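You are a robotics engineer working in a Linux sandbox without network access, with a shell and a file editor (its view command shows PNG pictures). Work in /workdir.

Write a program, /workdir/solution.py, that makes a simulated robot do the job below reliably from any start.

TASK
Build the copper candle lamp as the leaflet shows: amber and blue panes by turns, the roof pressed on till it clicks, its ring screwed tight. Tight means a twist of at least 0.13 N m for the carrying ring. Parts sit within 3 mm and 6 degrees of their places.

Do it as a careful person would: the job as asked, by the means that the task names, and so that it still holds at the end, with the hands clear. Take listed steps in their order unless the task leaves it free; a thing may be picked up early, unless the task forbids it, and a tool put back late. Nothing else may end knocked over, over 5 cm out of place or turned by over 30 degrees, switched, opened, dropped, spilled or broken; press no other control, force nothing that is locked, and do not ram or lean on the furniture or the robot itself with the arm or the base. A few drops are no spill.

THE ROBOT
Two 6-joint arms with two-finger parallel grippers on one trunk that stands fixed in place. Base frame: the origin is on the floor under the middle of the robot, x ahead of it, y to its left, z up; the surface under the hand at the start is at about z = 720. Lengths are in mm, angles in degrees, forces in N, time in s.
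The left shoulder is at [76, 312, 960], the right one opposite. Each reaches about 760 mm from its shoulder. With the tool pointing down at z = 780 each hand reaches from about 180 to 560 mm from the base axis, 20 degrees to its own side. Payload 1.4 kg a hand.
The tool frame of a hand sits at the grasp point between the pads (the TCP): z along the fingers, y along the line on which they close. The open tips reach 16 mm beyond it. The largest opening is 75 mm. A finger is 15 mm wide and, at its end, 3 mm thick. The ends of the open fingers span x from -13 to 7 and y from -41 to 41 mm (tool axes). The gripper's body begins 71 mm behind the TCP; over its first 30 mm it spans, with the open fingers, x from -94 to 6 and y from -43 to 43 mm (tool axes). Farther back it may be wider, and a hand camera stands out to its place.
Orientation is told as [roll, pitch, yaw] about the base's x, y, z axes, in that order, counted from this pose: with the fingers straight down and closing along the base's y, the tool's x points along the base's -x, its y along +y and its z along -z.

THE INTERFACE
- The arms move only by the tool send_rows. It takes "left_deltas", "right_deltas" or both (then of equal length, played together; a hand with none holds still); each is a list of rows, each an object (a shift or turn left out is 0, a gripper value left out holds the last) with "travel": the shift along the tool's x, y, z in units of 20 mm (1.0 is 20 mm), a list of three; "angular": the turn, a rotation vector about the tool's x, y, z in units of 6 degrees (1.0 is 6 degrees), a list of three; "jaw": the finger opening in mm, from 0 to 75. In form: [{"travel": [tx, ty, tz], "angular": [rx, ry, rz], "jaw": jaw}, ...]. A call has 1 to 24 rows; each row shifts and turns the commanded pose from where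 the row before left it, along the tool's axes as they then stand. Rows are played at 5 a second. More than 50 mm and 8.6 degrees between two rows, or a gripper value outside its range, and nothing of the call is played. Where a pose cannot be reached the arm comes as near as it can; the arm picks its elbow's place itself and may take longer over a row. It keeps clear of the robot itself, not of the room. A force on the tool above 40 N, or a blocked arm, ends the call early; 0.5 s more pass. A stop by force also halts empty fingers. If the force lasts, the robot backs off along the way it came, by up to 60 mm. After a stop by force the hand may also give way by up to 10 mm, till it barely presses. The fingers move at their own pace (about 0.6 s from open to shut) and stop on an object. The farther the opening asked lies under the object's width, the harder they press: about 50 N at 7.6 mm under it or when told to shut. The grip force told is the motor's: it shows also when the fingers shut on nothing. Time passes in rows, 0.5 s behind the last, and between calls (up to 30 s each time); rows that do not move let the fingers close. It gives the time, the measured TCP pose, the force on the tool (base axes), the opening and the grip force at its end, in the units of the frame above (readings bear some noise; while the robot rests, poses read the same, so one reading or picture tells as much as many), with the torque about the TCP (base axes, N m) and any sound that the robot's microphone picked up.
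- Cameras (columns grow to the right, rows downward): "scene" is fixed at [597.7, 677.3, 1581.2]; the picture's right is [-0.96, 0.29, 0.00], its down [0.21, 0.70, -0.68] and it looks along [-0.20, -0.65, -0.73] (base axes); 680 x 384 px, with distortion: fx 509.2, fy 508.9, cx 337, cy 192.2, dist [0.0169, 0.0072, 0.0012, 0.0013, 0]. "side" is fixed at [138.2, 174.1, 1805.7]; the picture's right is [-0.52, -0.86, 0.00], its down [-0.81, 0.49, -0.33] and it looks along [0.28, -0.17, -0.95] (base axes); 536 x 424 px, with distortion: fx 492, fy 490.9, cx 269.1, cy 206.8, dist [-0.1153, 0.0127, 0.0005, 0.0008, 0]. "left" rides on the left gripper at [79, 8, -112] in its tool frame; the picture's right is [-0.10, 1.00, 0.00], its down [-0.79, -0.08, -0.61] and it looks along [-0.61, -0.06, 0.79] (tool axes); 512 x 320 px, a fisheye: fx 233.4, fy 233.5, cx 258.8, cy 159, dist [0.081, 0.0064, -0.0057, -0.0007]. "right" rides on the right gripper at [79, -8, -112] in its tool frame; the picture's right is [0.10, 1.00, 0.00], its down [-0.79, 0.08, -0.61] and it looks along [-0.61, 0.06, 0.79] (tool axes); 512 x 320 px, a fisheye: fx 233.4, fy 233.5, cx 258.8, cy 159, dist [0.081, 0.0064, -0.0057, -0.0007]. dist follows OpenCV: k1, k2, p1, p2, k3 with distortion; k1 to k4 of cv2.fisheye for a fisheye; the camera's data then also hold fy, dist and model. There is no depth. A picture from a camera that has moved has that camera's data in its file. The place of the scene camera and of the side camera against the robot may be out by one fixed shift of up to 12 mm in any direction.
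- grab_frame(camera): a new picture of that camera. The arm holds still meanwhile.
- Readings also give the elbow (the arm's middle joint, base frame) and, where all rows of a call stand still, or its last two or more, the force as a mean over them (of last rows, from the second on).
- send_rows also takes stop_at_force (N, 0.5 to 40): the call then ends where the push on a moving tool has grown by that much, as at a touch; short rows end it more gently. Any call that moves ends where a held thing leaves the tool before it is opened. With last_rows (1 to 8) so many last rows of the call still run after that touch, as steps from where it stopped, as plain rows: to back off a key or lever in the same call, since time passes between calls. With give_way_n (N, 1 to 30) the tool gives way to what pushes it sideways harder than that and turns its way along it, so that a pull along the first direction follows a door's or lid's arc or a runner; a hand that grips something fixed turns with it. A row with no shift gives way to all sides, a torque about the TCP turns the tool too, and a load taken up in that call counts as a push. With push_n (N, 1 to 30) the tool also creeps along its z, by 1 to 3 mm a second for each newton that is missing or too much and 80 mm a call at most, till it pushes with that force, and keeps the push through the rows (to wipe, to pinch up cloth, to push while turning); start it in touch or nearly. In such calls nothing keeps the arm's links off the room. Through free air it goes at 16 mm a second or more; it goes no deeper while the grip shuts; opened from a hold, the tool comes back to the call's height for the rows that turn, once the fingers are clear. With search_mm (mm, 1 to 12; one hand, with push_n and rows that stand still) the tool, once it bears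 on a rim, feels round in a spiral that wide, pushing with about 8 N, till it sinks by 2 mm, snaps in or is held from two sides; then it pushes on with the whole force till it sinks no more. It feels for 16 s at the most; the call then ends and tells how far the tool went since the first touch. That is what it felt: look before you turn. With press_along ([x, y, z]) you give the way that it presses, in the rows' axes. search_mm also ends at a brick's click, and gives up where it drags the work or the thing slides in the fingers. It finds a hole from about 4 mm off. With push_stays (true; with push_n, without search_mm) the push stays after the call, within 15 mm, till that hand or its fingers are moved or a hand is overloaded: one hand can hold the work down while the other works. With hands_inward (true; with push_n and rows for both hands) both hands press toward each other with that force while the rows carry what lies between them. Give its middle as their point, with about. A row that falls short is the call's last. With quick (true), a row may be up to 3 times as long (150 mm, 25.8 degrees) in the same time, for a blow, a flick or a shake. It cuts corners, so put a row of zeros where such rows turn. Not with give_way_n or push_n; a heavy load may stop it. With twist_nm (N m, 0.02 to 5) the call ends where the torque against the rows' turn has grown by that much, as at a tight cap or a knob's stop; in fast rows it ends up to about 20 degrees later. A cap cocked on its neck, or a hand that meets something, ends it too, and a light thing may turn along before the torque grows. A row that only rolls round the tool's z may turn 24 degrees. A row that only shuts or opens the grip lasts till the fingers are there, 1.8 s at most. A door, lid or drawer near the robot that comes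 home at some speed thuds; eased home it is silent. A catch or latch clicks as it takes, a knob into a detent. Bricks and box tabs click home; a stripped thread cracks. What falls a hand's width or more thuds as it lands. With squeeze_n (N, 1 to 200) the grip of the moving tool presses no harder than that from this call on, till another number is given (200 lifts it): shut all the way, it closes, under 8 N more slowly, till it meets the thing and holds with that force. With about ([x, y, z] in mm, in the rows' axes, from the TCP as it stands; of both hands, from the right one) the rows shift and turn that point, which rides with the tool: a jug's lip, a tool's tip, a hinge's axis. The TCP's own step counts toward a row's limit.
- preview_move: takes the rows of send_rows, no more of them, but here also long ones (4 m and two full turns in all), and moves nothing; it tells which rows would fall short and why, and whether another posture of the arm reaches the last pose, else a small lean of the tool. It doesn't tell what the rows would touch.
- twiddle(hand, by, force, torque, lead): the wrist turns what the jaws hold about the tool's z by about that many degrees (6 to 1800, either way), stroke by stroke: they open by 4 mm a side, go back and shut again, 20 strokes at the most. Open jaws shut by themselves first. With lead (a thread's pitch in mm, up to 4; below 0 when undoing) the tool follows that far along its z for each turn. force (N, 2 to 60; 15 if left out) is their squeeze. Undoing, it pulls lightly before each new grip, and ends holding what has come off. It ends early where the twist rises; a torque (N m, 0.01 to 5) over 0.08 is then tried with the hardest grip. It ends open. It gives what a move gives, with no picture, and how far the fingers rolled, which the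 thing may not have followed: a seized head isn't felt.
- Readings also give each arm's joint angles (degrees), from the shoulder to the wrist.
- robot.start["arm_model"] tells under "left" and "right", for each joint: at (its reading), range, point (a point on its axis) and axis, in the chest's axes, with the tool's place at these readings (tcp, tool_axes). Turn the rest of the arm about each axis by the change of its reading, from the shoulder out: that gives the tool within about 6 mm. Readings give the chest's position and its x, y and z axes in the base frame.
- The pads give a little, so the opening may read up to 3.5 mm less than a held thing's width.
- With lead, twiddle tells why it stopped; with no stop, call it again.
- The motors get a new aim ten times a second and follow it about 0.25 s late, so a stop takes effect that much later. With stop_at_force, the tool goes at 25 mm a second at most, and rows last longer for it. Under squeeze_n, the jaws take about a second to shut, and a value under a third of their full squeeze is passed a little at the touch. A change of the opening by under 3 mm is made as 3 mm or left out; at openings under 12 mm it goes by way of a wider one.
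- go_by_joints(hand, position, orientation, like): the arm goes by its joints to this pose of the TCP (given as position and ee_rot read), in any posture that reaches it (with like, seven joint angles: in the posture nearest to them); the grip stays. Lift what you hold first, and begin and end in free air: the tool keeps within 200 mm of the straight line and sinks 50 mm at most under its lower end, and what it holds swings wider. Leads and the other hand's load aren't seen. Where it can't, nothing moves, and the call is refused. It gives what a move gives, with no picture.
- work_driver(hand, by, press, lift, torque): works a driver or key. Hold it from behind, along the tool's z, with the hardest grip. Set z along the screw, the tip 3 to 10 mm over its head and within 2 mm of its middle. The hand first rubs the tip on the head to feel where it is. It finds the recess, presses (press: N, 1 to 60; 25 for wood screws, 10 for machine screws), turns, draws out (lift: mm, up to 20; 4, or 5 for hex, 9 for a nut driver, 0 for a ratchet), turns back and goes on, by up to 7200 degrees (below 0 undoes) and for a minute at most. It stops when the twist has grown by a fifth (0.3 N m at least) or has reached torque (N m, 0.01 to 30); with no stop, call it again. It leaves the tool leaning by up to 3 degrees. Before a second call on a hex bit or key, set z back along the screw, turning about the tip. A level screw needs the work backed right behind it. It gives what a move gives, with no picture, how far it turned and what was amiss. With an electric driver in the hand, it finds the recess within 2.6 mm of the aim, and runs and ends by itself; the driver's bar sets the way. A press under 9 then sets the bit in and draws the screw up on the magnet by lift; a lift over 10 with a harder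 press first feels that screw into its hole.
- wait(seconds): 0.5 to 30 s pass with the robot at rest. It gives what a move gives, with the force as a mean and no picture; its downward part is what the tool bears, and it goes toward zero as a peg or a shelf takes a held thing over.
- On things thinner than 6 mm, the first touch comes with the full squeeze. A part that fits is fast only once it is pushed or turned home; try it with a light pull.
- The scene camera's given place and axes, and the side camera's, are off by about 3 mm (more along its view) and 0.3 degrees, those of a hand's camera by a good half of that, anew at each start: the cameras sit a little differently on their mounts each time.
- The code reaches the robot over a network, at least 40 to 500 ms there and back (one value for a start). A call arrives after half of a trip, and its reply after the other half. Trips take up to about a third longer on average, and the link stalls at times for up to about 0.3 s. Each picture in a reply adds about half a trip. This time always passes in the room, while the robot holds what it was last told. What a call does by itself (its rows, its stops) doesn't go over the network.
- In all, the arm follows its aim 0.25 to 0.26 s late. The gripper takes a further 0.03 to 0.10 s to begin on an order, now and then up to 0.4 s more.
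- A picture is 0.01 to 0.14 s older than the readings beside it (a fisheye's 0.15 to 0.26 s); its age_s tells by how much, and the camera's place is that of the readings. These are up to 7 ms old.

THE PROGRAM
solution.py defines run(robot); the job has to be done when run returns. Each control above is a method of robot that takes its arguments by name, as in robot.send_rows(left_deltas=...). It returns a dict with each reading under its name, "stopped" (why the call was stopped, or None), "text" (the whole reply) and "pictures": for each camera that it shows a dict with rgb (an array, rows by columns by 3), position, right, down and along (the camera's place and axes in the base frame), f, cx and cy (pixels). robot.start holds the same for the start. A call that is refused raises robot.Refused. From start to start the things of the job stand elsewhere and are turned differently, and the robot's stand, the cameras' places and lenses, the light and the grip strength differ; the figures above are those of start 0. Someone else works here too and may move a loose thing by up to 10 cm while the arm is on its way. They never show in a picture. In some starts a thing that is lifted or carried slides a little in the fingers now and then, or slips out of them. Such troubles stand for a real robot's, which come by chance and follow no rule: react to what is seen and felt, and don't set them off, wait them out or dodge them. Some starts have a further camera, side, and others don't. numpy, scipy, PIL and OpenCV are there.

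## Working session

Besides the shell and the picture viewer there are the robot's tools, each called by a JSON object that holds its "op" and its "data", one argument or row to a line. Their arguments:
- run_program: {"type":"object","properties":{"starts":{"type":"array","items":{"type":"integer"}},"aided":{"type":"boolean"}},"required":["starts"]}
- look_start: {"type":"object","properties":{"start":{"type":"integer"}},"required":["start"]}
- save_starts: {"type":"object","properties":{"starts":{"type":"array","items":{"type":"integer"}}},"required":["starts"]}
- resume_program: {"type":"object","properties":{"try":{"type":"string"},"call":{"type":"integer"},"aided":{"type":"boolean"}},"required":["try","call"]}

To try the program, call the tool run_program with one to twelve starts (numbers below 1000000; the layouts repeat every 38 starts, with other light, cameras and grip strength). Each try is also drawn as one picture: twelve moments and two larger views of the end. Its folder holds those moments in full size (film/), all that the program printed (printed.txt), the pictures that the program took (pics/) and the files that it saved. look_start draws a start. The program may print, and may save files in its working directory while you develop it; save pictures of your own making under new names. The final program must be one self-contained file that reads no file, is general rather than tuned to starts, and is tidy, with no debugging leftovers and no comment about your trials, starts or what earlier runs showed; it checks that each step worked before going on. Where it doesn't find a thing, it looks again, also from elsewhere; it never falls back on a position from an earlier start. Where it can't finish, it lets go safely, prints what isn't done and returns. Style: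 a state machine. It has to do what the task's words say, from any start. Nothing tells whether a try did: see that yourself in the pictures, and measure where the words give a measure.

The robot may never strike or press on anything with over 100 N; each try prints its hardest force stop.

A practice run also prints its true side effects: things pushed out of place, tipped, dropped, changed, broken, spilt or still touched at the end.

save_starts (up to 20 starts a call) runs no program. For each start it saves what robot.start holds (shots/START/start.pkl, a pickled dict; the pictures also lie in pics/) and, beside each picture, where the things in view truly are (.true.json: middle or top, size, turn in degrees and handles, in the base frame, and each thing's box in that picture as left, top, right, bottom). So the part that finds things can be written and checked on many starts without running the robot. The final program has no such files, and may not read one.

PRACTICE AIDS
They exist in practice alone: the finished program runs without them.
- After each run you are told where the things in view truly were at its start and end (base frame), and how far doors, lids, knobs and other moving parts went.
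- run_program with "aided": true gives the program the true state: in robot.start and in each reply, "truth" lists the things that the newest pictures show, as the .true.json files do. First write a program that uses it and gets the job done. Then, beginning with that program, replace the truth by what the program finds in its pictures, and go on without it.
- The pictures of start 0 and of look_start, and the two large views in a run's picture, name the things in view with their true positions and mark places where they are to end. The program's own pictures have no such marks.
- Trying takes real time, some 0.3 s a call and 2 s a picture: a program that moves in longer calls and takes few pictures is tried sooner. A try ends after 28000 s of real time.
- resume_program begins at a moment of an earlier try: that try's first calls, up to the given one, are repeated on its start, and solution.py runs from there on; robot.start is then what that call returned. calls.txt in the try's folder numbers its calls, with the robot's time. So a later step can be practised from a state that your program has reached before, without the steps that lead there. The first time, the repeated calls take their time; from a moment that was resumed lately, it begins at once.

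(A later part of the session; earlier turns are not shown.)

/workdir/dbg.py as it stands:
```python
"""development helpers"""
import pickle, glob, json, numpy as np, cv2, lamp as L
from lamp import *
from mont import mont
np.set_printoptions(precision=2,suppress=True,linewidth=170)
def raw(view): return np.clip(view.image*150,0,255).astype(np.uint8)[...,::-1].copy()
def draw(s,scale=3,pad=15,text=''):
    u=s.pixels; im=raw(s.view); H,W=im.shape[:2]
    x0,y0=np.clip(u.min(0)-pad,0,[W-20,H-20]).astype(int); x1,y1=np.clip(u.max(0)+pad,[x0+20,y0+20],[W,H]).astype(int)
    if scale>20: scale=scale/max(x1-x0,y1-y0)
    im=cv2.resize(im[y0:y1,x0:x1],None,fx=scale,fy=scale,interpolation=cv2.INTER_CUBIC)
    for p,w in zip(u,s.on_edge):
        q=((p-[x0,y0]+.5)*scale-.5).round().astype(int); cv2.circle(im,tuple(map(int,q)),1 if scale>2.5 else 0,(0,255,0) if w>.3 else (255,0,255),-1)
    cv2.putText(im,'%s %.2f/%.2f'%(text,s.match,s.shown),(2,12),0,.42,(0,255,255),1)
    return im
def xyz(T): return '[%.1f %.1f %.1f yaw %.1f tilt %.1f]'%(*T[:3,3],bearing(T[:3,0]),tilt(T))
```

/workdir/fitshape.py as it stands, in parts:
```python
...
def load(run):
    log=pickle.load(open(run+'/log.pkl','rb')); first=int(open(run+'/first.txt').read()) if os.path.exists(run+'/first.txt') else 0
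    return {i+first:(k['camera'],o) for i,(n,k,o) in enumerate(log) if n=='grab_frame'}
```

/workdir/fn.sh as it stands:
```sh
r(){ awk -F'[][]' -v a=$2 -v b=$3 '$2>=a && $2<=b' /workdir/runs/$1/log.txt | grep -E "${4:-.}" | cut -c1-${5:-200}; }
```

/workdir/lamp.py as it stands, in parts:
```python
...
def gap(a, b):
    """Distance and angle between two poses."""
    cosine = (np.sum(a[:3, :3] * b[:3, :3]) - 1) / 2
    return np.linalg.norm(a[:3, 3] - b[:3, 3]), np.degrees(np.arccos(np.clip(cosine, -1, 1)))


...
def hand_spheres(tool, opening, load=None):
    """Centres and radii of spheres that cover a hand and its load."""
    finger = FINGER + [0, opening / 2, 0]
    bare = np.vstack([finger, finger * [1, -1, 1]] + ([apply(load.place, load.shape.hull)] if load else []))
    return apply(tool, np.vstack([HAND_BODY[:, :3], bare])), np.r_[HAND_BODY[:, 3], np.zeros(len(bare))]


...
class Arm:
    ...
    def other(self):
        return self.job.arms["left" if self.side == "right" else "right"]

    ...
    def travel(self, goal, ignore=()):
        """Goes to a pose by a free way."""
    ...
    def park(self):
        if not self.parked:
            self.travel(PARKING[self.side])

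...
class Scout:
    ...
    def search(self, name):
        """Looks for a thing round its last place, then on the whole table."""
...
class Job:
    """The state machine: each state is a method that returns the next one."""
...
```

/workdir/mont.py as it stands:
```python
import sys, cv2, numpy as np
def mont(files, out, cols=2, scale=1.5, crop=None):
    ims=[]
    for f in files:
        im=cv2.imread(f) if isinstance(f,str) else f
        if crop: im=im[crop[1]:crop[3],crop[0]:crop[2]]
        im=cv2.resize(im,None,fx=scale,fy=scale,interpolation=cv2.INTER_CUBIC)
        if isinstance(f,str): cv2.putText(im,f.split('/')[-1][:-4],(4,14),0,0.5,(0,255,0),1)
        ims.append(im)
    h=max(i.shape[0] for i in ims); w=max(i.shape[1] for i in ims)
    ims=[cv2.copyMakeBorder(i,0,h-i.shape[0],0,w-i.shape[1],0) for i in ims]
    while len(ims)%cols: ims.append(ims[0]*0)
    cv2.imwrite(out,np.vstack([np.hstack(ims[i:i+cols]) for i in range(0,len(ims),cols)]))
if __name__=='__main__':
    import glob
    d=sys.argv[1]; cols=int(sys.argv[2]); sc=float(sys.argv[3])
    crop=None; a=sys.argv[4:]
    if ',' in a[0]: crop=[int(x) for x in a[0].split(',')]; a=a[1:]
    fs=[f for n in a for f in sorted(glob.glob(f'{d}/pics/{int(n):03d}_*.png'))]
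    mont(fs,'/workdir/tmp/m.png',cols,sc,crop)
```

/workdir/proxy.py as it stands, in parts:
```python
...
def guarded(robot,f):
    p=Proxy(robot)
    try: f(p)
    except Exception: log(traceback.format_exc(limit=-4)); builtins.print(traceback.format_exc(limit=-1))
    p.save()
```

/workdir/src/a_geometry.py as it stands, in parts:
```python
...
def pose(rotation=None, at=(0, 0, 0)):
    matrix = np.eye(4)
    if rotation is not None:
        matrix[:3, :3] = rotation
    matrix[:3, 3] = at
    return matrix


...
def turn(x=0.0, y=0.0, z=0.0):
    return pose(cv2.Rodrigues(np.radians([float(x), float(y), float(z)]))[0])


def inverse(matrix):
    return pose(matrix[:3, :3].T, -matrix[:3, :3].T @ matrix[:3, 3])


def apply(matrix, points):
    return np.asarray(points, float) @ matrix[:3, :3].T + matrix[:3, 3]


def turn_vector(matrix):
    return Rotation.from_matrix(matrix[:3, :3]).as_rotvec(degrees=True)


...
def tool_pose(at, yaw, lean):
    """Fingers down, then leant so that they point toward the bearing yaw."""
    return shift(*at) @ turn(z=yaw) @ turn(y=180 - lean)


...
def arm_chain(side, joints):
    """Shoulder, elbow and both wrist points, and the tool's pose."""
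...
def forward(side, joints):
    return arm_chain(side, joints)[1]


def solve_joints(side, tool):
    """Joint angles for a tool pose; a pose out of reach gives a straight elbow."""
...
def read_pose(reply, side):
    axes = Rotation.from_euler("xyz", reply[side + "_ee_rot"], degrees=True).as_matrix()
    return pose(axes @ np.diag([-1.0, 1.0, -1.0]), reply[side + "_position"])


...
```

```bash
cd /workdir && . ./fn.sh; r 031_start4 52 170 . 170; echo; r 031_start7 108 131 . 170
```

```text
[52] cand holder 20 [(0.48, 0.88, 283, -133, 0), (0.16, 0.54, 287, -161, 95), (0.14, 0.53, 281, -124, 96)]
[52] cand ring 20 [(0.51, 0.74, 246, -202, 102), (0.1, 0.22, 252, -211, 102), (0.08, 0.34, 255, -185, 102)]
[52] cand candle 20 [(0.45, 0.79, 269, 48, 0), (0.17, 0.46, 336, 404, 0), (0.15, 0.53, 395, 416, 90)]
[52] STATE choose ['holder'] none t=94
[52] STATE pick ['holder'] holder left 0.49 meet=False spot=None t=94
[53]   jaws left 50 -> 49.9 N 0.1
[55]   see holder 0.89/0.92 [282.4 -137.8 721.3 yaw 3.4 tilt 0.1] [284.0, -127.0, 743.0] y10.0 t0
[57]   see holder 0.87/0.91 [281.6 -138.0 721.2 yaw -0.9 tilt 0.2] [284.0, -127.0, 743.0] y10.0 t0
[59]   see holder 0.90/0.91 [281.6 -138.0 721.3 yaw -0.9 tilt 0.3] [284.0, -127.0, 743.0] y10.0 t0
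[61]   see holder 0.92/0.91 [280.8 -138.1 721.7 yaw 1.5 tilt 0.2] [284.0, -127.0, 743.0] y10.0 t0
[64]   see holder 0.91/0.90 [280.5 -138.6 721.5 yaw -0.8 tilt 0.4] [284.0, -127.0, 743.0] y10.0 t0
[66]   see holder 0.93/0.91 [280.8 -138.7 721.2 yaw -0.5 tilt 0.3] [284.0, -127.0, 743.0] y10.0 t0
[68]   see holder 0.92/0.91 [280.5 -138.4 721.5 yaw -0.4 tilt 0.3] [284.0, -127.0, 743.0] y10.0 t0
[70]   jaws left 0 -> 0.0 N 40.5
[70] Setback: the holder is not where it was
[70] STATE recover ['holder'] holder left 0.49 meet=False spot=None t=120
[72]   jaws left 12 -> 12.1 N 0.0
[74]   jaws right 75 -> 75.0 N 0.0
[80] cand holder 3 [(0.61, 0.91, 281, -137, 0), (0.35, 0.49, 272, -124, 95), (0.17, 0.33, 158, -98, 95)]
[80] STATE choose ['holder'] holder left 0.49 meet=False spot=None t=128
[80] STATE pick ['holder'] holder left 0.49 meet=False spot=None t=128
[81]   jaws left 50 -> 49.9 N 0.1
[83]   see holder 0.91/0.91 [281.6 -137.8 721.8 yaw 3.8 tilt 0.2] [284.0, -127.0, 743.0] y10.0 t0
[85]   see holder 0.91/0.91 [281.4 -137.9 721.8 yaw 3.0 tilt 0.2] [284.0, -127.0, 743.0] y10.0 t0
[87]   see holder 0.91/0.91 [281.4 -137.9 721.9 yaw 2.2 tilt 0.2] [284.0, -127.0, 743.0] y10.0 t0
[89]   see holder 0.91/0.91 [281.3 -137.8 722.1 yaw 3.1 tilt 0.2] [284.0, -127.0, 743.0] y10.0 t0
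[92]   see holder 0.89/0.90 [281.2 -137.8 722.0 yaw 2.0 tilt 0.2] [284.0, -127.0, 743.0] y10.0 t0
[94]   see holder 0.91/0.91 [281.2 -137.9 721.8 yaw 1.8 tilt 0.2] [284.0, -127.0, 743.0] y10.0 t0
[96]   see holder 0.90/0.90 [281.2 -137.8 721.8 yaw 0.7 tilt 0.2] [284.0, -127.0, 743.0] y10.0 t0
[98]   jaws left 0 -> 0.2 N 0.1
[98] Setback: the holder is not where it was
[98] STATE recover ['holder'] holder left 0.49 meet=False spot=None t=145
[100]   jaws left 12 -> 12.3 N 0.0
[102]   jaws right 75 -> 75.0 N 0.0
[108] cand holder 3 [(0.51, 0.78, 281, -138, 0), (0.19, 0.47, 270, -155, 95), (0.13, 0.86, 281, -133, 0)]
[108] STATE choose ['holder'] holder left 0.49 meet=False spot=None t=158
[108] STATE pick ['holder'] holder left 0.49 meet=False spot=None t=158
[109]   jaws left 50 -> 50.4 N 0.0
[111]   see holder 0.93/0.85 [280.2 -138.4 721.1 yaw -3.6 tilt 0.1] [284.0, -127.0, 743.0] y10.0 t0
[113]   see holder 0.89/0.84 [279.8 -138.8 721.8 yaw 1.6 tilt 0.1] [284.0, -127.0, 743.0] y10.0 t0
[115]   see holder 0.83/0.88 [280.2 -139.0 721.2 yaw -1.6 tilt 0.1] [284.0, -127.0, 743.0] y10.0 t0
[117]   see holder 0.84/0.87 [280.0 -139.3 721.6 yaw -2.5 tilt 0.3] [284.0, -127.0, 743.0] y10.0 t0
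[118]   jaws left 0 -> 28.8 N 30.6
[120]   see held holder 0.82/0.74 ('grip', array([ 5.5, -1. , 21.9]), 'tilt 0.8') 
[120] STATE put_in ['holder'] holder left 0.49 meet=False spot=None t=172
[122]   see held holder 0.83/0.74 ('grip', array([ 5.5, -1. , 21.9]), 'tilt 0.8') 
[122]   see frame 0.84/0.36 [407.0 -41.2 722.4 yaw 35.6 tilt 0.5] [408.0, -27.0, 780.0] y-83.0 t0
[122]   rel [-159.0 -1.2 7.3 yaw -34.4 tilt 1.2] F [2.2, -3.5, -1.9] lag [-129.1  -98.3 -124.5] true [-126.  -96.] z7.0 t1 ft0
[124]   see held holder 0.70/0.75 ('grip', array([ 5.5, -1. , 21.9]), 'tilt 1.0') 
[124]   see frame 0.86/0.19 [407.8 -40.2 720.7 yaw 36.2 tilt 0.4] [408.0, -27.0, 780.0] y-83.0 t0
[124]   rel [-164.6 2.4 12.0 yaw -53.6 tilt 1.1] F [-3.2, 3.8, -0.9] lag [-131.5  -96.2 -121.5] true [-132.  -98.] z11.0 t1 ft0
[126]   see held holder 0.68/0.73 ('grip', array([ 5.5, -1. , 21.9]), 'tilt 0.5') 
[126]   see frame 0.91/0.15 [406.6 -38.9 720.6 yaw 35.1 tilt 0.3] [408.0, -27.0, 780.0] y-83.0 t0
[126]   rel [-162.9 -9.4 12.6 yaw -70.8 tilt 0.2] F [-2.1, 3.6, -0.1] lag [-128.5 -101.2 -119.7] true [-126. -103.] z12.0 t0 ft0
[128]   see held holder 0.82/0.74 ('grip', array([ 6.2, -0.1, 21.7]), 'tilt 1.1') 
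[128]   see frame 0.41/0.12 [405.4 -36.6 720.5 yaw 38.5 tilt 0.3] [408.0, -27.0, 780.0] y-83.0 t0
[128] Setback: the frame is not where it was
[128] STATE recover ['holder'] holder left 0.49 meet=False spot=None t=180
[131]   jaws right 75 -> 74.8 N 0.0
[139] cand frame 3 [(0.01, 0.05, 365, -125, 0), (0.0, 0.0, 352, -132, 0)]
[139] Setback: the left arm finds no free way
[139] STATE recover ['holder'] holder left 0.49 meet=False spot=None t=191
[142]   jaws right 75 -> 75.0 N 0.0
[149] cand frame 3 [(0.43, 0.72, 409, -38, 0), (0.25, 0.73, 409, -37, 0), (0.05, 0.21, 387, -34, 0)]
[149] STATE put_in ['holder'] holder left 0.49 meet=False spot=None t=211
[151]   see held holder 0.52/0.77 ('grip', array([ 6.2, -0.1, 21.7]), 'tilt 0.3') 
[151]   see frame 0.89/0.65 [408.7 -39.2 721.2 yaw 35.1 tilt 0.3] [408.0, -27.0, 780.0] y-83.0 t0
[151]   rel [-0.1 -0.2 134.4 yaw -20.3 tilt 0.3] F [2.4, -2.5, 0.4] lag [-0.3  0.4 -0.5] true [-2.  0.] z135.0 t1 ft0
[153]   see held holder 0.50/0.77 ('grip', array([ 6.2, -0.1, 21.7]), 'tilt 0.3') 
[153]   see frame 0.90/0.66 [408.7 -39.3 721.3 yaw 35.1 tilt 0.3] [408.0, -27.0, 780.0] y-83.0 t0
[153]   rel [-0.1 -0.5 134.9 yaw -20.4 tilt 0.2] F [1.1, -1.1, -1.4] lag [-0.  -0.1 -0.3] true [-1.  0.] z136.0 t1 ft0
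[155]   see frame 0.79/0.56 [408.4 -39.5 719.8 yaw 35.4 tilt 0.4] [408.0, -27.0, 780.0] y-83.0 t0
[155]   rel [0.6 0.2 45.2 yaw -20.6 tilt 0.1] F [-0.2, 0.6, -0.4] lag [0.2 0.3 3.7] true [-1.  0.] z46.0 t1 ft0
[157]   see frame 0.73/0.52 [408.7 -40.8 718.9 yaw 35.8 tilt 0.2] [408.0, -27.0, 780.0] y-83.0 t0
[157]   rel [1.3 1.3 25.9 yaw -20.9 tilt 0.5] F [-0.5, -0.6, -0.1] lag [0.5 0.4 3. ] true [-1.  0.] z26.0 t1 ft0
[159]   see frame 0.79/0.51 [407.5 -41.3 718.6 yaw 35.5 tilt 0.3] [408.0, -27.0, 780.0] y-83.0 t0
[159]   rel [1.3 0.5 24.9 yaw -20.7 tilt 0.6] F [-0.7, 0.7, 0.7] lag [-0.1  0.6  3. ] true [-1.  0.] z24.0 t1 ft0
[161]   see frame 0.77/0.51 [407.8 -41.7 719.0 yaw 35.6 tilt 0.2] [408.0, -27.0, 780.0] y-83.0 t0
[161]   rel [-0.9 -1.9 23.6 yaw -21.0 tilt 0.1] F [-2.1, 2.8, -0.2] lag [ 0.4 -1.8  2.8] true [-1. -3.] z23.0 t1 ft0
[163]   see frame 0.75/0.51 [407.5 -41.8 719.2 yaw 35.7 tilt 0.2] [408.0, -27.0, 780.0] y-83.0 t0
[163]   rel [-0.9 -1.1 23.1 yaw -21.2 tilt 0.1] F [0.6, 0.6, -0.6] lag [-0.  -2.8  2.2] true [-1. -3.] z22.0 t1 ft0
[165]   see frame 0.78/0.51 [407.9 -41.3 719.4 yaw 35.5 tilt 0.1] [408.0, -27.0, 780.0] y-83.0 t0
[165]   rel [-0.4 -0.2 22.7 yaw -20.9 tilt 0.2] F [1.6, -2.4, -1.6] lag [ 0.3 -2.3  1.3] true [-1. -2.] z22.0 t1 ft0
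[166]   press (5,) {'search_mm': 4} [1.4, -0.9, 6.3] None ['the left tool went since the first touch: [0.0, 0.4, -0.4]']
[167]   see frame 0.79/0.53 [405.8 -41.6 718.5 yaw 34.6 tilt 0.3] [408.0, -27.0, 780.0] y-83.0 t0
[167]   rel [0.9 -1.5 12.6 yaw -19.3 tilt 2.5] F [1.4, -0.9, 6.3] lag [0. 0. 0.] true [-1.  0.] z13.0 t0 ft0
[168]   jaws left 39 -> 38.9 N 0.2
[169] STATE choose ['candle'] holder left 0.49 meet=False spot=None t=248
[169] STATE pick ['candle'] candle left 1.00 meet=False spot=None t=248
[170]   jaws left 42 -> 41.8 N 0.0

[108] STATE choose ['amber pane 1'] candle right 1.00 meet=False spot=None t=193
[108] STATE slide_frame ['amber pane 1'] frame right 0.43 meet=False spot=[426.0 56.0 720.0 yaw 56.3 tilt 0.0] t=193
[109]   jaws right 38 -> 38.3 N 0.0
[111]   see frame 0.93/0.66 [527.6 -26.3 721.2 yaw 54.6 tilt 0.2] [527.0, -22.0, 780.0] y-65.0 t0
[113]   see frame 0.92/0.60 [526.7 -26.4 720.4 yaw 54.4 tilt 0.4] [527.0, -22.0, 780.0] y-65.0 t0
[115]   see frame 0.85/0.62 [526.8 -25.5 720.2 yaw 54.2 tilt 0.4] [527.0, -22.0, 780.0] y-65.0 t0
[116]   jaws right 0 -> 18.5 N 55.3
[118]   jaws right 38 -> 38.6 N 0.2
[120]   see frame 0.09/0.54 [432.6 52.1 721.7 yaw 60.9 tilt 0.2] [433.0, 52.0, 780.0] y-62.0 t0
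[120] Setback: the frame is not where it was
[120] STATE recover ['amber pane 1'] frame right 0.43 meet=False spot=[426.0 56.0 720.0 yaw 56.3 tilt 0.0] t=210
[122]   jaws left 75 -> 74.9 N 0.0
[123]   jaws right 51 -> 50.5 N 0.0
[130] cand frame 3 [(0.54, 0.92, 434, 49, 0), (0.27, 0.92, 434, 49, 0), (0.22, 0.93, 434, 49, 0)]
[130] STATE choose ['amber pane 1'] frame right 0.43 meet=False spot=[426.0 56.0 720.0 yaw 56.3 tilt 0.0] t=226
[130] STATE pick ['amber pane 1'] amber pane 1 left 0.42 meet=False spot=None t=226
```

```bash
cd /workdir && cat > t40.py <<'E'
from dbg import *
log=pickle.load(open('runs/031_start4/log.pkl','rb'))
for n in (54,56,58,60,62,63,65,67,69,70,110,112,114,116,119,121,123):
    name,k,o=log[n]
    if name!='send_rows': print(n,name); continue
    print(n,len(k.get('left_deltas',[])),o['left_position'],o['left_ee_rot'],o['left_joint angles'],o['left_elbow'],o['left_force'])
print(log[121][2]['text'])
print([k for k in log[121][2]])
E
python3 t40.py
```

```text
54 15 [270.1, -95.2, 814.6] [-1.6, -21.3, -59.5] [61.5, 36.7, 0.0, 94.7, 27.2, 89.1, 1.8] [144.9, 144.0, 1172.0] [-0.8, 1.9, 0.9]
56 6 [269.8, -96.3, 813.2] [-1.6, -21.3, -59.6] [61.6, 37.0, 0.0, 94.6, 27.0, 89.2, 1.9] [145.0, 143.0, 1171.0] [-0.9, 1.9, 0.9]
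58 3 [269.8, -96.3, 813.2] [-1.6, -21.3, -59.6] [61.6, 37.0, 0.0, 94.6, 27.0, 89.2, 1.9] [145.0, 143.0, 1171.0] [-0.1, 1.8, 0.8]
60 3 [272.9, -97.1, 813.6] [-1.7, -21.5, -59.2] [61.3, 37.2, 0.0, 94.2, 27.0, 89.1, 2.0] [146.1, 141.9, 1169.9] [-1.1, 2.3, 0.5]
62 3 [271.0, -97.1, 812.6] [-1.7, -21.5, -59.4] [61.5, 37.2, 0.0, 94.4, 26.9, 89.1, 2.0] [146.1, 141.9, 1169.9] [0.5, -1.3, 0.9]
63 5 [273.0, -96.7, 809.1] [-1.7, -21.3, -59.1] [61.2, 37.8, 0.0, 94.4, 26.5, 89.1, 2.0] [147.3, 141.0, 1169.0] [-2.1, 2.1, 1.7]
65 3 [273.1, -96.8, 809.2] [-1.7, -21.3, -59.1] [61.2, 37.8, 0.0, 94.3, 26.5, 89.1, 2.0] [147.3, 141.0, 1169.0] [-1.9, 2.3, 0.3]
67 3 [273.1, -96.8, 809.2] [-1.7, -21.3, -59.1] [61.2, 37.8, 0.0, 94.3, 26.5, 89.1, 2.0] [147.9, 141.1, 1169.0] [-0.9, 1.2, 0.7]
69 3 [273.3, -97.2, 809.5] [-1.7, -21.4, -59.1] [61.2, 37.8, 0.0, 94.3, 26.5, 89.1, 2.0] [146.9, 141.1, 1169.0] [-0.9, 0.3, -0.3]
70 1 [273.6, -98.1, 810.0] [-1.7, -21.5, -59.1] [61.3, 37.8, 0.0, 94.1, 26.5, 89.1, 2.0] [146.9, 141.1, 1169.0] [0.1, 0.4, 1.3]
110 9 [281.0, -95.2, 817.6] [-2.6, -22.4, -73.1] [59.2, 37.3, 0.0, 93.0, 28.4, 82.2, -12.9] [152.1, 144.8, 1170.0] [-1.8, 2.2, 0.5]
112 6 [283.4, -109.3, 785.2] [-2.6, -22.3, -73.0] [59.8, 43.4, 0.0, 90.7, 24.7, 82.5, -12.3] [160.9, 125.8, 1152.1] [-1.3, 3.3, 0.4]
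114 5 [285.5, -117.8, 765.8] [-2.6, -22.3, -73.0] [60.2, 47.3, 0.0, 88.5, 22.9, 82.6, -12.0] [166.1, 114.0, 1138.9] [-2.0, 3.0, 1.2]
116 3 [285.4, -119.5, 767.0] [-2.1, -22.4, -72.8] [60.5, 47.2, 0.0, 88.3, 22.9, 83.2, -11.5] [164.9, 113.9, 1139.2] [0.7, 0.1, 1.3]
119 4 [285.0, -117.3, 775.6] [-2.2, -21.6, -72.6] [60.4, 46.4, 0.0, 87.5, 25.4, 83.4, -11.3] [164.1, 116.1, 1141.9] [0.6, -1.8, -1.8]
121 16 [285.0, -116.8, 776.2] [-2.2, -21.6, -72.5] [60.4, 46.2, 0.0, 87.7, 25.4, 83.4, -11.4] [163.9, 116.9, 1142.8] [2.2, -3.5, -1.9]
123 6 [281.0, -117.9, 780.2] [-3.4, -22.6, -90.6] [59.6, 46.9, 0.0, 85.2, 30.0, 75.6, -29.4] [166.9, 117.0, 1141.1] [-3.2, 3.8, -0.9]
clock: 173.5
left_position: [285.0, -116.8, 776.2]
left_ee_rot: [-2.2, -21.6, -72.5]
left_force: [2.2, -3.5, -1.9]
left_ft_torque: [-0.01, 0.01, 0.0]
left_opening: 28.8
left_grasp_force: 31.1
left_joint angles: [60.4, 46.2, 0.0, 87.7, 25.4, 83.4, -11.4]
left_elbow: [163.9, 116.9, 1142.8]
left hand out of reach, approached as far as the arm can: row 1 (row 1: the arm would meet the other arm; short by 19.0 mm and 0.0 degrees)
right_position: [292.1, -217.5, 1010.7]
right_ee_rot: [1.4, -12.0, 12.6]
right_force: [0.4, -0.1, 0.9]
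right_ft_torque: [-0.01, 0.0, 0.02]
right_opening: 75.0
right_grasp_force: 0.0
right_joint angles: [18.4, -6.8, 0.0, 103.1, 71.6, 89.8, 5.7]
right_elbow: [48.9, -304.2, 1221.9]
left joints allow a turn about the tool's z of: [0.0, -130.0]
chest position: [-0.1, -0.0, 960.1]
chest axes: [[1.0, 0.0, 0.0], [0.0, 1.0, 0.0], [0.0, 0.0, 1.0]]
['stopped', 'text', 'clock', 'left_position', 'left_ee_rot', 'left_force', 'left_ft_torque', 'left_opening', 'left_grasp_force', 'left_joint angles', 'left_elbow', 'left hand out of reach, approached as far as the arm can', 'right_position', 'right_ee_rot', 'right_force', 'right_ft_torque', 'right_opening', 'right_grasp_force', 'right_joint angles', 'right_elbow', "left joints allow a turn about the tool's z of", 'chest position', 'chest axes', 'truth', 'pictures']
```

```bash
cd /workdir && cat > t41.py <<'E'
from dbg import *
import re
for f in sorted(glob.glob('runs/03[01]*/log.pkl')):
    log=pickle.load(open(f,'rb')); out=[]
    keys=set()
    for n,(name,k,o) in enumerate(log):
        for kk in o:
            keys.add(re.sub('left|right','S',kk))
            if 'reach' in kk or 'short' in kk: out.append((n,kk[:5],str(o[kk])[:100]))
    print(f,len(out)); 
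    for x in out[:3]+out[3:][-2:]: print('   ',x)
print(keys)
E
python3 t41.py
```

```text
runs/030_start1/log.pkl 3
    (258, 'left ', 'row 8 (row 8: the arm would meet the other arm; short by 17.0 mm and 0.0 degrees)')
    (264, 'left ', 'row 19 (row 19: the arm would meet the other arm; short by 17.0 mm and 0.0 degrees)')
    (400, 'left ', 'row 5 (row 5: the arm would meet the other arm; short by 9.0 mm and 0.0 degrees)')
runs/030_start14/log.pkl 1
    (539, 'left ', "row 1 (row 1: the arm can't take that pose from this posture; short by 0.0 mm and 3.0 degrees)")
runs/030_start3/log.pkl 2
    (416, 'left ', "row 8 (row 8: the arm would meet the robot's body; short by 0.0 mm and 0.0 degrees)")
    (420, 'left ', "row 1 (row 1: the arm can't take that pose from this posture; short by 0.0 mm and 4.0 degrees)")
runs/030_start8/log.pkl 8
    (565, 'left ', 'row 5 (row 5: the arm would meet the other arm; short by 5.0 mm and 0.0 degrees)')
    (569, 'left ', 'row 4 (row 4: the arm would meet the other arm; short by 15.0 mm and 0.0 degrees)')
    (570, 'left ', 'row 3 (row 3: the arm would meet the other arm; short by 10.0 mm and 6.0 degrees)')
    (585, 'right', 'row 1 (row 1: the arm would meet the other arm; short by 1.0 mm and 4.0 degrees)')
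    (591, 'left ', 'row 1 (row 1: the arm would meet the other arm; short by 6.0 mm and 0.0 degrees)')
runs/031_start11/log.pkl 0
runs/031_start12/log.pkl 0
runs/031_start16/log.pkl 1
    (41, 'left ', 'row 20 (row 20: the arm would meet the other arm; short by 4.0 mm and 3.0 degrees)')
runs/031_start2/log.pkl 0
runs/031_start20/log.pkl 1
    (100, 'left ', "row 1 (row 1: the arm can't take that pose from this posture; short by 0.0 mm and 3.0 degrees)")
runs/031_start4/log.pkl 18
    (56, 'left ', 'row 1 (row 1: the arm would meet the other arm; short by 6.0 mm and 0.0 degrees)')
    (63, 'left ', 'row 2 (row 2: the arm would meet the other arm; short by 7.0 mm and 0.0 degrees)')
    (73, 'left ', 'row 1 (row 1: the arm would meet the other arm; short by 10.0 mm and 0.0 degrees)')
    (138, 'left ', 'row 1 (row 1: the arm would meet the other arm; short by 6.0 mm and 6.0 degrees)')
    (141, 'left ', 'row 1 (row 1: the arm would meet the other arm; short by 10.0 mm and 0.0 degrees)')
runs/031_start5/log.pkl 5
    (427, 'left ', 'row 24 (row 24: the arm would meet the other arm; short by 14.0 mm and 0.0 degrees)')
    (428, 'left ', 'row 1 (row 1: the arm would meet the other arm; short by 29.0 mm and 0.0 degrees)')
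    (661, 'left ', "row 7 (row 7: the arm would meet the robot's body; short by 11.0 mm and 0.0 degrees)")
    (663, 'left ', "row 1 (row 1: the arm would meet the robot's body; short by 6.0 mm and 6.0 degrees)")
    (665, 'left ', "row 1 (row 1: the arm would meet the robot's body; short by 16.0 mm and 7.0 degrees)")
runs/031_start6/log.pkl 2
    (270, 'right', "row 1 (row 1: the arm can't take that pose from this posture; short by 0.0 mm and 3.0 degrees)")
    (305, 'right', "row 6 (row 6: the arm would meet the robot's body; short by 4.0 mm and 3.0 degrees)")
runs/031_start7/log.pkl 0
runs/031_start9/log.pkl 0
{'clock', 'truth', 'S_elbow', 'S_opening', 'S_force', 'S_joint angles', 'S_position', 'taken', 'S_ft_torque', 'stopped in row 3 (S hand)', 'stopped', "S joints allow a turn about the tool's z of", 'pictures', 'arm_model', 'the S tool went since the first touch', 'chest position', 'stopped in row 2 (S hand)', 'S_grasp_force', 'stopped in row 21 (S hand)', 'S_ee_rot', 'S_mean force', 'chest axes', 'heard', 'text'}
```

```bash
cd /workdir && cat > t41.py <<'E'
from dbg import *
import re
def sph(side,o):
    j=solve_joints(side,read_pose(o,side)); links,tool=arm_chain(side,j)
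    links=np.vstack([np.linspace(links[0], links[1], 5)[2:], np.linspace(links[1], links[2], 8)[1:], links[3:]])
    c,r=hand_spheres(tool,o[side+'_opening'])
    return np.vstack([links,c]),np.r_[np.full(len(links),34.),r],j
names=['up']*2+['elbow']+['fore']*6+['wr1','wr2']+['body']*16+['roll1','roll2','br1','br2','cam','cam']+['fing']*999
for f in sorted(glob.glob('runs/0[23]*/log.pkl')):
    try: log=pickle.load(open(f,'rb'))
    except Exception: continue
    lo=(999,)
    for n,(name,k,o) in enumerate(log):
        if 'left_position' not in o: continue
        why=[str(o[kk]) for kk in o if 'out of reach' in kk]
        a,b=sph('left',o),sph('right',o)
        D=cdist(a[0],b[0])-a[1][:,None]-b[1]; i,j=np.unravel_index(D.argmin(),D.shape)
        if why and (n==0 or not any('out of reach' in kk for kk in log[n-2][2])):
            side=[kk for kk in o if 'out of reach' in kk][0].split()[0]
            print(f[5:-8],n,side,why[0][15:].replace('the arm ','')[:70],'| gap %.0f'%D.min(),names[i],names[j],(a if side=='left' else b)[2].round(0),np.round(o[side+'_position']))
        elif not why and D.min()<lo[0]: lo=(round(D.min()),names[i],names[j],n)
    print('   least',lo)
E
python3 t41.py
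```

```text
   least (300, 'fing', 'body', 0)
   least (300, 'fing', 'body', 0)
   least (2, 'fing', 'fing', 34)
   least (34, 'fing', 'fing', 0)
   least (43, 'body', 'fing', 0)
025_start0 7 right he arm would meet the other arm; short by 4.0 mm and 0.0 degrees) | gap -15 body fing [ 41.  17.  92.  38.  21. -22.] [368.  23. 973.]
   least (-13, 'body', 'fing', 5)
   least (45, 'fing', 'fing', 2)
   least (153, 'fing', 'fing', 2)
   least (157, 'fing', 'fing', 19)
   least (94, 'fing', 'fing', 8)
   least (59, 'wr2', 'fing', 40)
   least (84, 'cam', 'fing', 34)
   least (95, 'fing', 'fing', 8)
030_start1 258 left he arm would meet the other arm; short by 17.0 mm and 0.0 degrees) | gap 46 cam fing [-55.  43.  58.  78.  29. -94.] [356. -56. 926.]
030_start1 264 left  would meet the other arm; short by 17.0 mm and 0.0 degrees) | gap 45 cam fing [-55.  43.  57.  78.  29. -94.] [357. -57. 927.]
030_start1 400 left he arm would meet the other arm; short by 9.0 mm and 0.0 degrees) | gap 62 cam fing [-55.  37.  67.  66.  28. -76.] [358. -55. 930.]
   least (24, 'cam', 'fing', 40)
030_start14 539 left he arm can't take that pose from this posture; short by 0.0 mm and 3.0 | gap 173 body fing [-37.  11. 101.  35.   6. -15.] [392.  55. 956.]
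   least (11, 'fing', 'fing', 368)
030_start3 416 left he arm would meet the robot's body; short by 0.0 mm and 0.0 degrees) | gap 36 body fing [-47.   0. 119.  13.  21. -23.] [372.  30. 969.]
030_start3 420 left he arm can't take that pose from this posture; short by 0.0 mm and 4.0 | gap 187 fing fing [-27.  20.  91.  54. -45.  76.] [384.  39. 960.]
   least (3, 'fing', 'fing', 389)
030_start8 565 left he arm would meet the other arm; short by 5.0 mm and 0.0 degrees) | gap 17 wr1 fing [-63.  67.  56.  50.  22. 108.] [ 397. -137.  777.]
030_start8 569 left he arm would meet the other arm; short by 15.0 mm and 0.0 degrees) | gap 35 wr1 fing [-60.  51.  67.  55.  22. 111.] [407. -92. 859.]
030_start8 570 left he arm would meet the other arm; short by 10.0 mm and 6.0 degrees) | gap 18 wr1 body [-58.  56.  53.  64.  22.  98.] [427. -86. 878.]
030_start8 581 right he arm would meet the other arm; short by 7.0 mm and 0.0 degrees) | gap 19 wr1 body [ 18.  -7. 103.  74.   2.   2.] [ 285. -221. 1014.]
030_start8 585 right he arm would meet the other arm; short by 1.0 mm and 4.0 degrees) | gap 20 wr1 body [ 17.  -7. 103.  73.   2.   2.] [ 285. -221. 1014.]
030_start8 591 left he arm would meet the other arm; short by 6.0 mm and 0.0 degrees) | gap 17 wr1 body [-58.  56.  52.  64.  22.  98.] [428. -89. 882.]
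   least (5, 'fing', 'fing', 619)
   least (36, 'cam', 'fing', 40)
   least (54, 'cam', 'fing', 40)
031_start16 41 left  would meet the other arm; short by 4.0 mm and 3.0 degrees) | gap 44 cam fing [ -56.   39.   70.   76.   26. -106.] [330. -31. 899.]
   least (59, 'fing', 'fing', 299)
   least (46, 'wr2', 'fing', 37)
031_start20 100 left he arm can't take that pose from this posture; short by 0.0 mm and 3.0 | gap 205 wr1 fing [-31.  45.  84.  13. -15.  21.] [515.  -6. 821.]
   least (10, 'fing', 'fing', 376)
031_start4 56 left he arm would meet the other arm; short by 6.0 mm and 0.0 degrees) | gap 65 roll2 fing [-62.  37.  95.  27.  -1.  -2.] [270. -96. 813.]
031_start4 63 left he arm would meet the other arm; short by 7.0 mm and 0.0 degrees) | gap 66 wr2 fing [-61.  38.  94.  27.  -1.  -2.] [273. -97. 809.]
031_start4 73 left he arm would meet the other arm; short by 10.0 mm and 0.0 degrees) | gap 65 wr2 fing [-61.  38.  94.  27.  -1.  -2.] [273. -98. 810.]
031_start4 82 left he arm would meet the other arm; short by 8.0 mm and 1.0 degrees) | gap 65 wr2 fing [-61.  38.  94.  27.  -1.  -2.] [274. -98. 810.]
031_start4 91 left he arm would meet the other arm; short by 8.0 mm and 0.0 degrees) | gap 65 wr2 fing [-61.  38.  94.  27.  -1.  -2.] [274. -98. 810.]
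031_start4 101 left he arm would meet the other arm; short by 8.0 mm and 0.0 degrees) | gap 62 body fing [-61.  37.  94.  28.  -1.  -2.] [276. -96. 818.]
031_start4 119 left he arm would meet the other arm; short by 8.0 mm and 0.0 degrees) | gap 61 wr2 fing [-60.  46.  87.  25.  -7.  11.] [ 285. -117.  776.]
031_start4 132 left he arm would meet the other arm; short by 7.0 mm and 0.0 degrees) | gap 36 body fing [-54.  44.  71.  61. -25.  72.] [297. -86. 855.]
031_start4 135 left he arm would meet the other arm; short by 6.0 mm and 6.0 degrees) | gap 36 body fing [-54.  44.  71.  62. -25.  72.] [296. -85. 855.]
031_start4 138 left he arm would meet the other arm; short by 6.0 mm and 6.0 degrees) | gap 36 body fing [-54.  44.  71.  62. -25.  72.] [296. -85. 856.]
031_start4 141 left he arm would meet the other arm; short by 10.0 mm and 0.0 degrees) | gap 36 body fing [-54.  44.  71.  62. -25.  72.] [296. -85. 856.]
   least (8, 'fing', 'fing', 437)
031_start5 427 left  would meet the other arm; short by 14.0 mm and 0.0 degrees) | gap 65 body fing [-68.  33.  77.  69. -10.  95.] [230. -90. 908.]
031_start5 428 left he arm would meet the other arm; short by 29.0 mm and 0.0 degrees) | gap 65 body fing [-68.  33.  77.  69. -10.  95.] [230. -90. 908.]
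031_start5 661 left he arm would meet the robot's body; short by 11.0 mm and 0.0 degrees) | gap 396 fing fing [ -4. -14. 142.  41.  -1.   3.] [250. 285. 868.]
   least (12, 'fing', 'fing', 333)
031_start6 270 right he arm can't take that pose from this posture; short by 0.0 mm and 3.0 | gap 59 fing fing [ 54.  14. 116.  -3.  -0.  -0.] [342.  82. 924.]
031_start6 305 right he arm would meet the robot's body; short by 4.0 mm and 3.0 degrees) | gap 473 up wr2 [ 28. -17. 143.  46.  -4.  20.] [ 210. -217.  874.]
   least (1, 'fing', 'fing', 345)
   least (5, 'fing', 'fing', 361)
   least (14, 'fing', 'fing', 350)
```

```bash
cd /workdir && cat > t42.py <<'E'
from dbg import *
for run,ns in (('031_start20',(98,99,100)),('031_start6',(268,269,270,305)),('030_start14',(538,539)),('030_start3',(415,416,417,419,420))):
    log=pickle.load(open(f'runs/{run}/log.pkl','rb'))
    for n in ns:
        name,k,o=log[n]
        kk={a:(len(b),{x:np.round(y,2).tolist() for x,y in b[0].items()}) if 'deltas' in a else b for a,b in k.items() if a!='press_along'}
        side=[a for a in k if 'deltas' in a]; side=side[0].split('_')[0] if side else None
        print(run,n,name,kk,o.get(f'{side}_ee_rot'),o.get(f'{side}_position'))
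E
python3 t42.py
cat > solution.py <<'E'
import sys; sys.path.insert(0,'/workdir')
from proxy import *
def body(p):
    job=Job(p); rng=np.random.default_rng(int(p.start['left_position'][0])); data=[]
    def rows(side,path):
        tools=[forward(side,j) for j in path]; steps=[inverse(a)@b for a,b in zip(tools,tools[1:])]
        return [{"travel": list(s[:3, 3] / 20), "angular": list(turn_vector(s) / 6)} for s in steps]
    def probe(side,n,toward=None):
        arm=job.arms[side]; sign=-1 if side=='left' else 1
        for k in range(n):
            while 1:
                if toward is None: g=rng.uniform([-20,-40,70,-20,-40,-118],[80,40,170,88,40,118])
                else: g=rng.uniform([25,-10,40,-20,-50,-118],[85,60,130,88,50,118])
                g[0]*=sign; T=forward(side,g)
                if T[2,3]>730 and T[2,2]<0 and (toward is None or np.linalg.norm(T[:3,3]-toward)<230): break
            path=list(np.linspace(arm.joints,g,25))
            o=p.r.preview_move(**{side+'_deltas':rows(side,path)})
            data.append((side,path,arm.other.joints,{a:b for a,b in o.items() if a!='pictures'}))
    L_,R=job.arms['left'],job.arms['right']
    L_.park(); R.park()
    probe('left',250); probe('left',120,R.pose[:3,3])
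    for T in (tool_pose((330,-60,1000),30,20),tool_pose((400,-50,960),60,50)@turn(z=60),tool_pose((400,-50,980),0,10)@turn(z=-70)):
        R.travel(T); probe('left',120,R.pose[:3,3])
    pickle.dump(data,open('prev.pkl','wb'))
def run(robot): guarded(robot,body)
E
```

```text
031_start20 98 send_rows {'left_deltas': (2, {}), 'push_n': 5, 'search_mm': 4} [2.6, -39.4, -58.3] [514.0, -4.8, 819.2]
031_start20 99 grab_frame {'camera': 'left'} None None
031_start20 100 send_rows {'left_deltas': (1, {'jaw': 31.1}), 'squeeze_n': 200} [2.5, -39.7, -58.5] [514.6, -6.3, 820.6]
031_start6 268 send_rows {'right_deltas': (2, {}), 'push_n': 5, 'search_mm': 4} [-0.5, -52.4, 54.1] [341.0, 82.1, 922.6]
031_start6 269 grab_frame {'camera': 'left'} None None
031_start6 270 send_rows {'right_deltas': (1, {'jaw': 36.9}), 'squeeze_n': 200} [-0.6, -52.6, 53.9] [342.1, 81.6, 924.0]
031_start6 305 send_rows {'right_deltas': (7, {'travel': [0.4, 0.11, -0.74], 'angular': [0.11, -0.97, 0.12]})} [-0.7, -9.3, 7.8] [209.7, -216.9, 874.4]
030_start14 538 send_rows {'left_deltas': (10, {'travel': [0.0, 0.01, -0.01], 'angular': [0.21, 0.01, 0.36]}), 'push_n': 4} [-3.2, -32.6, -20.4] [391.7, 54.2, 955.4]
030_start14 539 send_rows {'left_deltas': (1, {'jaw': 25.8}), 'squeeze_n': 200} [-3.4, -32.8, -19.7] [392.2, 54.7, 955.7]
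030_start3 415 grab_frame {'camera': 'left'} None None
030_start3 416 send_rows {'left_deltas': (8, {}), 'push_n': 4, 'search_mm': 3} [-5.5, -50.8, -12.3] [372.0, 30.5, 969.3]
030_start3 417 grab_frame {'camera': 'left'} None None
030_start3 419 send_rows {'left_deltas': (18, {'travel': [-0.05, 0.12, 0.01], 'angular': [0.56, -0.0, 0.57]}), 'push_n': 4, 'twist_nm': 0.2} [6.1, -46.9, -111.7] [380.6, 37.9, 958.8]
030_start3 420 send_rows {'left_deltas': (1, {'jaw': 25.8}), 'squeeze_n': 200} [6.9, -46.7, -112.1] [383.5, 38.9, 959.8]
```

{"op": "run_program", "data": {
  "starts": [0]
}}

```text
start 0: the program ran to its end; ended at 148 s after 735 calls; force stops 0; side effects: none; picture: runs/032_start0/film.png
truly, at the start (base frame, mm): copper frame middle [460.0, -56.0, 780.0], turned -146.0 degrees; candle holder middle [440.0, -229.0, 743.0], turned 93.0 degrees; short candle middle [370.0, 97.0, 750.0], turned 65.0 degrees; amber pane middle [509.0, 236.0, 777.0], turned -113.0 degrees; blue pane middle [474.0, 157.0, 777.0], turned -113.0 degrees; amber pane middle [520.0, 137.0, 777.0], turned -113.0 degrees; blue pane middle [554.0, 216.0, 777.0], turned -113.0 degrees; amber pane middle [600.0, 196.0, 777.0], turned -113.0 degrees; blue pane middle [566.0, 117.0, 777.0], turned -113.0 degrees; copper roof middle [572.0, -253.0, 765.0], turned -90.0 degrees; carrying ring middle [460.0, -386.0, 728.0], turned 161.0 degrees; button peg middle [440.0, 440.0, 748.0], turned 180.0 degrees; button peg middle [490.0, 440.0, 748.0], turned 180.0 degrees; cedar rail middle [545.0, 440.0, 801.0], turned -90.0 degrees; drilled stile middle [390.0, 700.0, 738.0], turned -90.0 degrees; rail rack middle [525.0, 440.0, 733.0], turned -90.0 degrees
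truly, at the end (base frame, mm): copper frame middle [460.0, -56.0, 780.0], turned -146.0 degrees; candle holder middle [440.0, -229.0, 743.0], turned 93.0 degrees; short candle middle [370.0, 97.0, 750.0], turned 65.0 degrees; amber pane middle [509.0, 236.0, 777.0], turned -113.0 degrees; blue pane middle [474.0, 157.0, 777.0], turned -113.0 degrees; amber pane middle [520.0, 137.0, 777.0], turned -113.0 degrees; blue pane middle [554.0, 216.0, 777.0], turned -113.0 degrees; amber pane middle [600.0, 196.0, 777.0], turned -113.0 degrees; blue pane middle [566.0, 117.0, 777.0], turned -113.0 degrees; copper roof middle [572.0, -253.0, 765.0], turned -90.0 degrees; carrying ring middle [460.0, -386.0, 728.0], turned 161.0 degrees; button peg middle [440.0, 440.0, 748.0], turned 180.0 degrees; button peg middle [490.0, 440.0, 748.0], turned 180.0 degrees; cedar rail middle [545.0, 440.0, 801.0], turned -90.0 degrees; pane rack middle [537.0, 176.0, 732.0], turned -113.0 degrees; rail rack middle [525.0, 440.0, 733.0], turned -90.0 degrees
```

```bash
cd /workdir && cat > t43.py <<'E'
from dbg import *
import re,collections
D=pickle.load(open('runs/032_start0/prev.pkl','rb'))
seen=set()
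for side,path,oj,o in D:
    t=o['text']; k=re.sub(r'[-\d.]+','',t)[:150]
    if k not in seen and len(seen)<6: seen.add(k); print(t[:900]); print('--')
E
python3 t43.py
```

```text
left hand would fall short: row 12, 13, 14, 15, 16, 17, 18, 19, 20, 21, 22, 23, 24 (row 12: the arm would meet the robot's body; short by 9.0 mm and 2.0 degrees; no clear posture reaches the last pose from here)
--
every row is in reach
--
left hand would fall short: row 13, 14, 15, 16, 17, 18, 19, 20, 21, 22, 23, 24 (row 13: the arm would meet the robot's body; short by 4.0 mm and 1.0 degrees; no clear posture reaches the last pose from here)
--
left hand would fall short: row 24 (row 24: the arm would meet the robot's body; short by 10.0 mm and 3.0 degrees; no clear posture reaches the last pose from here; it does with the tool turned by [-10.0, 6.0, 9.0] degrees about the base axes)
--
left hand would fall short: row 17, 18, 19, 20, 21, 22, 23, 24 (row 17: the arm would meet the robot's body; short by 3.0 mm and 0.0 degrees; no clear posture reaches the last pose from here)
--
left hand would fall short: row 18, 19, 20, 21, 22, 23, 24 (row 18: the arm would meet the robot's body; short by 11.0 mm and 2.0 degrees; no clear posture reaches the last pose from here)
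--
```

```bash
cd /workdir && cat > t43.py <<'E'
from dbg import *
import re,collections
D=pickle.load(open('runs/032_start0/prev.pkl','rb'))
names=['up']*2+['elbow']+['fore']*6+['wr1','wr2']+['body']*16+['roll1','roll2','br1','br2','cam','cam']+['fing']*999
def sph(side,j):
    links,tool=arm_chain(side,j)
    links=np.vstack([np.linspace(links[0], links[1], 5)[2:], np.linspace(links[1], links[2], 8)[1:], links[3:]])
    c,r=hand_spheres(tool,75)
    return np.vstack([links,c]),np.r_[np.full(len(links),34.),r]
B=[];A=[];OK=[]
C=collections.Counter()
for side,path,oj,o in D:
    m=re.search(r'\(row (\d+): ([^;]*); short by ([\d.]+) mm and ([\d.]+)',o['text'])
    k=int(m[1]) if m else 25; C[m and m[2]]+=1
    OK+=[(j,oj) for j in path[1:k]]
    if m:
        step=max(gap(forward(side,path[k-1]),forward(side,path[k]))[0],1e-3); j=path[k]+(path[k-1]-path[k])*min(float(m[3])/step,1)
        (B if 'body' in m[2] else A if 'other' in m[2] else []).append((j,oj))
print(C)
if __name__=='__main__':
  for j,oj in sorted(B,key=lambda b:b[0][2])[::3]:
    links,T=arm_chain('left',j); cam=apply(T,(80,0,-115))
    print(j.round(),T[:3,3].round(),'cam',cam.round(),'w',links[3].round(),'el',links[1].round())
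  G=[]
  for j,oj in A:
    a,b=sph('left',j),sph('right',oj)
    d=cdist(a[0],b[0])-a[1][:,None]-b[1]; i,k=np.unravel_index(d.argmin(),d.shape); G.append((round(d.min()),names[i],names[k]))
  print(sorted(G)[::4])
E
python3 t43.py
```

```text
Counter({None: 380, 'the arm would meet the other arm': 289, "the arm would meet the robot's body": 61})
[-74.  35.  96.  25.  38. -48.] [ 262. -124.  845.] cam [129. -88. 871.] w [ 178. -110.  994.] el [ 107.  135. 1176.]
[ 10.  24. 124.  67.   0.  54.] [199. 362. 844.] cam [216. 430. 966.] w [321. 345. 965.] el [ 185.  322. 1201.]
[-35.  11. 125.  58. -13.  25.] [201. 178. 860.] cam [198. 250. 980.] w [ 278.  147. 1011.] el [ 119.  258. 1219.]
[-30.  15. 128.  64. -24.  22.] [156. 184. 868.] cam [171. 261. 984.] w [276. 177. 990.] el [ 135.  257. 1216.]
[-30.   9. 129.  69.  11. -40.] [172. 239. 878.] cam [129. 180. 998.] w [ 263.  181. 1012.] el [ 113.  269. 1221.]
[ -8.  11. 131.  62. -12.  45.] [201. 277. 854.] cam [200. 357. 969.] w [298. 268. 996.] el [ 130.  291. 1219.]
[-24.   7. 132.  72.  10. -23.] [157. 269. 890.] cam [ 128.  226. 1020.] w [ 261.  210. 1014.] el [ 106.  279. 1222.]
[ -2.   5. 133.  69.  17. -20.] [166. 332. 889.] cam [ 144.  272. 1014.] w [ 277.  293. 1015.] el [ 102.  299. 1223.]
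[-15.  -9. 133.  78.  -6. -31.] [135. 237. 928.] cam [ 111.  215. 1064.] w [ 240.  252. 1064.] el [  39.  306. 1221.]
[-17.  22. 134.  80.  -9.  22.] [106. 274. 903.] cam [ 167.  306. 1025.] w [263. 237. 962.] el [ 175.  264. 1204.]
[-75. -35. 135.  78.  31.  -3.] [165. 238. 976.] cam [  81.  303. 1067.] w [  93.  181. 1121.] el [  25.  427. 1176.]
[-31.  -5. 136.  65.   3. -11.] [160. 243. 888.] cam [ 109.  247. 1019.] w [ 233.  198. 1037.] el [  56.  302. 1223.]
[ 12.  24. 137.  40.  27. -40.] [197. 379. 782.] cam [189. 278. 878.] w [293. 350. 921.] el [ 183.  326. 1202.]
[ 10. -22. 138.  53.  26. -11.] [215. 396. 921.] cam [ 132.  315. 1000.] w [ 239.  333. 1079.] el [ -18.  286. 1205.]
[ -6. -24. 139.  76.   1.  14.] [136. 304. 925.] cam [  83.  329. 1052.] w [ 205.  283. 1081.] el [ -28.  310. 1201.]
[-70.   1. 140.  -8. -18. -20.] [124. -66. 890.] cam [ 86.  67. 914.] w [ 157.   37. 1024.] el [  68.  279. 1224.]
[ 11.  36. 142.  29. -15.  -7.] [163. 272. 743.] cam [141. 288. 880.] w [264. 340. 864.] el [ 232.  334. 1174.]
[-36.  12. 145.  37.  21.  43.] [226. 289. 812.] cam [211. 311. 950.] w [230. 179. 944.] el [ 122.  256. 1218.]
[-28.   3. 149.  39.  17.  57.] [221. 310. 822.] cam [218. 346. 958.] w [226. 212. 963.] el [  89.  285. 1224.]
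[-44. -17. 153.  18. -34.  89.] [204.  79. 864.] cam [279. 189. 908.] w [ 194.  169. 1010.] el [  19.  340. 1212.]
[ -1.   8. 157.  -5.  -6.  29.] [288. 302. 762.] cam [183. 353. 840.] w [264. 298. 932.] el [ 115.  299. 1222.]
[(-35, 'cam', 'roll1'), (-27, 'body', 'roll1'), (-24, 'body', 'body'), (-23, 'body', 'body'), (-21, 'body', 'br2'), (-20, 'fing', 'roll1'), (-19, 'cam', 'fing'), (-18, 'cam', 'fing'), (-17, 'cam', 'fing'), (-16, 'roll1', 'fing'), (-14, 'body', 'fing'), (-14, 'cam', 'fing'), (-13, 'body', 'fing'), (-13, 'fing', 'body'), (-13, 'fing', 'body'), (-12, 'fing', 'body'), (-11, 'fing', 'body'), (-9, 'body', 'body'), (-8, 'body', 'fing'), (-8, 'fing', 'body'), (-7, 'cam', 'body'), (-4, 'body', 'body'), (-3, 'fing', 'body'), (-2, 'body', 'fing'), (-2, 'fing', 'wr2'), (-1, 'roll1', 'fing'), (0, 'roll2', 'fing'), (1, 'fing', 'roll2'), (2, 'body', 'fing'), (3, 'fing', 'fing'), (4, 'cam', 'fing'), (5, 'body', 'fing'), (5, 'fing', 'fing'), (6, 'body', 'fing'), (6, 'wr2', 'fing'), (7, 'wr2', 'fing'), (9, 'fing', 'body'), (9, 'wr2', 'fing'), (10, 'wr2', 'fing'), (11, 'wr2', 'fing'), (13, 'body', 'fing'), (14, 'roll1', 'fing'), (15, 'fing', 'fing'), (16, 'fing', 'br1'), (18, 'fing', 'fing'), (19, 'wr1', 'fing'), (20, 'wr2', 'fing'), (21, 'body', 'cam'), (21, 'roll2', 'fing'), (22, 'fing', 'wr2'), (23, 'body', 'fing'), (24, 'fing', 'wr2'), (25, 'body', 'fing'), (25, 'wr2', 'fing'), (27, 'roll2', 'fing'), (29, 'wr2', 'body'), (31, 'body', 'fing'), (33, 'fing', 'body'), (35, 'fing', 'body'), (36, 'fing', 'fing'), (37, 'fing', 'fing'), (39, 'body', 'fing'), (40, 'wr2', 'body'), (42, 'fing', 'body'), (43, 'fing', 'wr2'), (45, 'body', 'fing'), (47, 'body', 'fing'), (51, 'body', 'body'), (53, 'body', 'fing'), (55, 'fing', 'body'), (58, 'wr2', 'body'), (68, 'wr2', 'fing'),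 (77, 'body', 'fing')]
```

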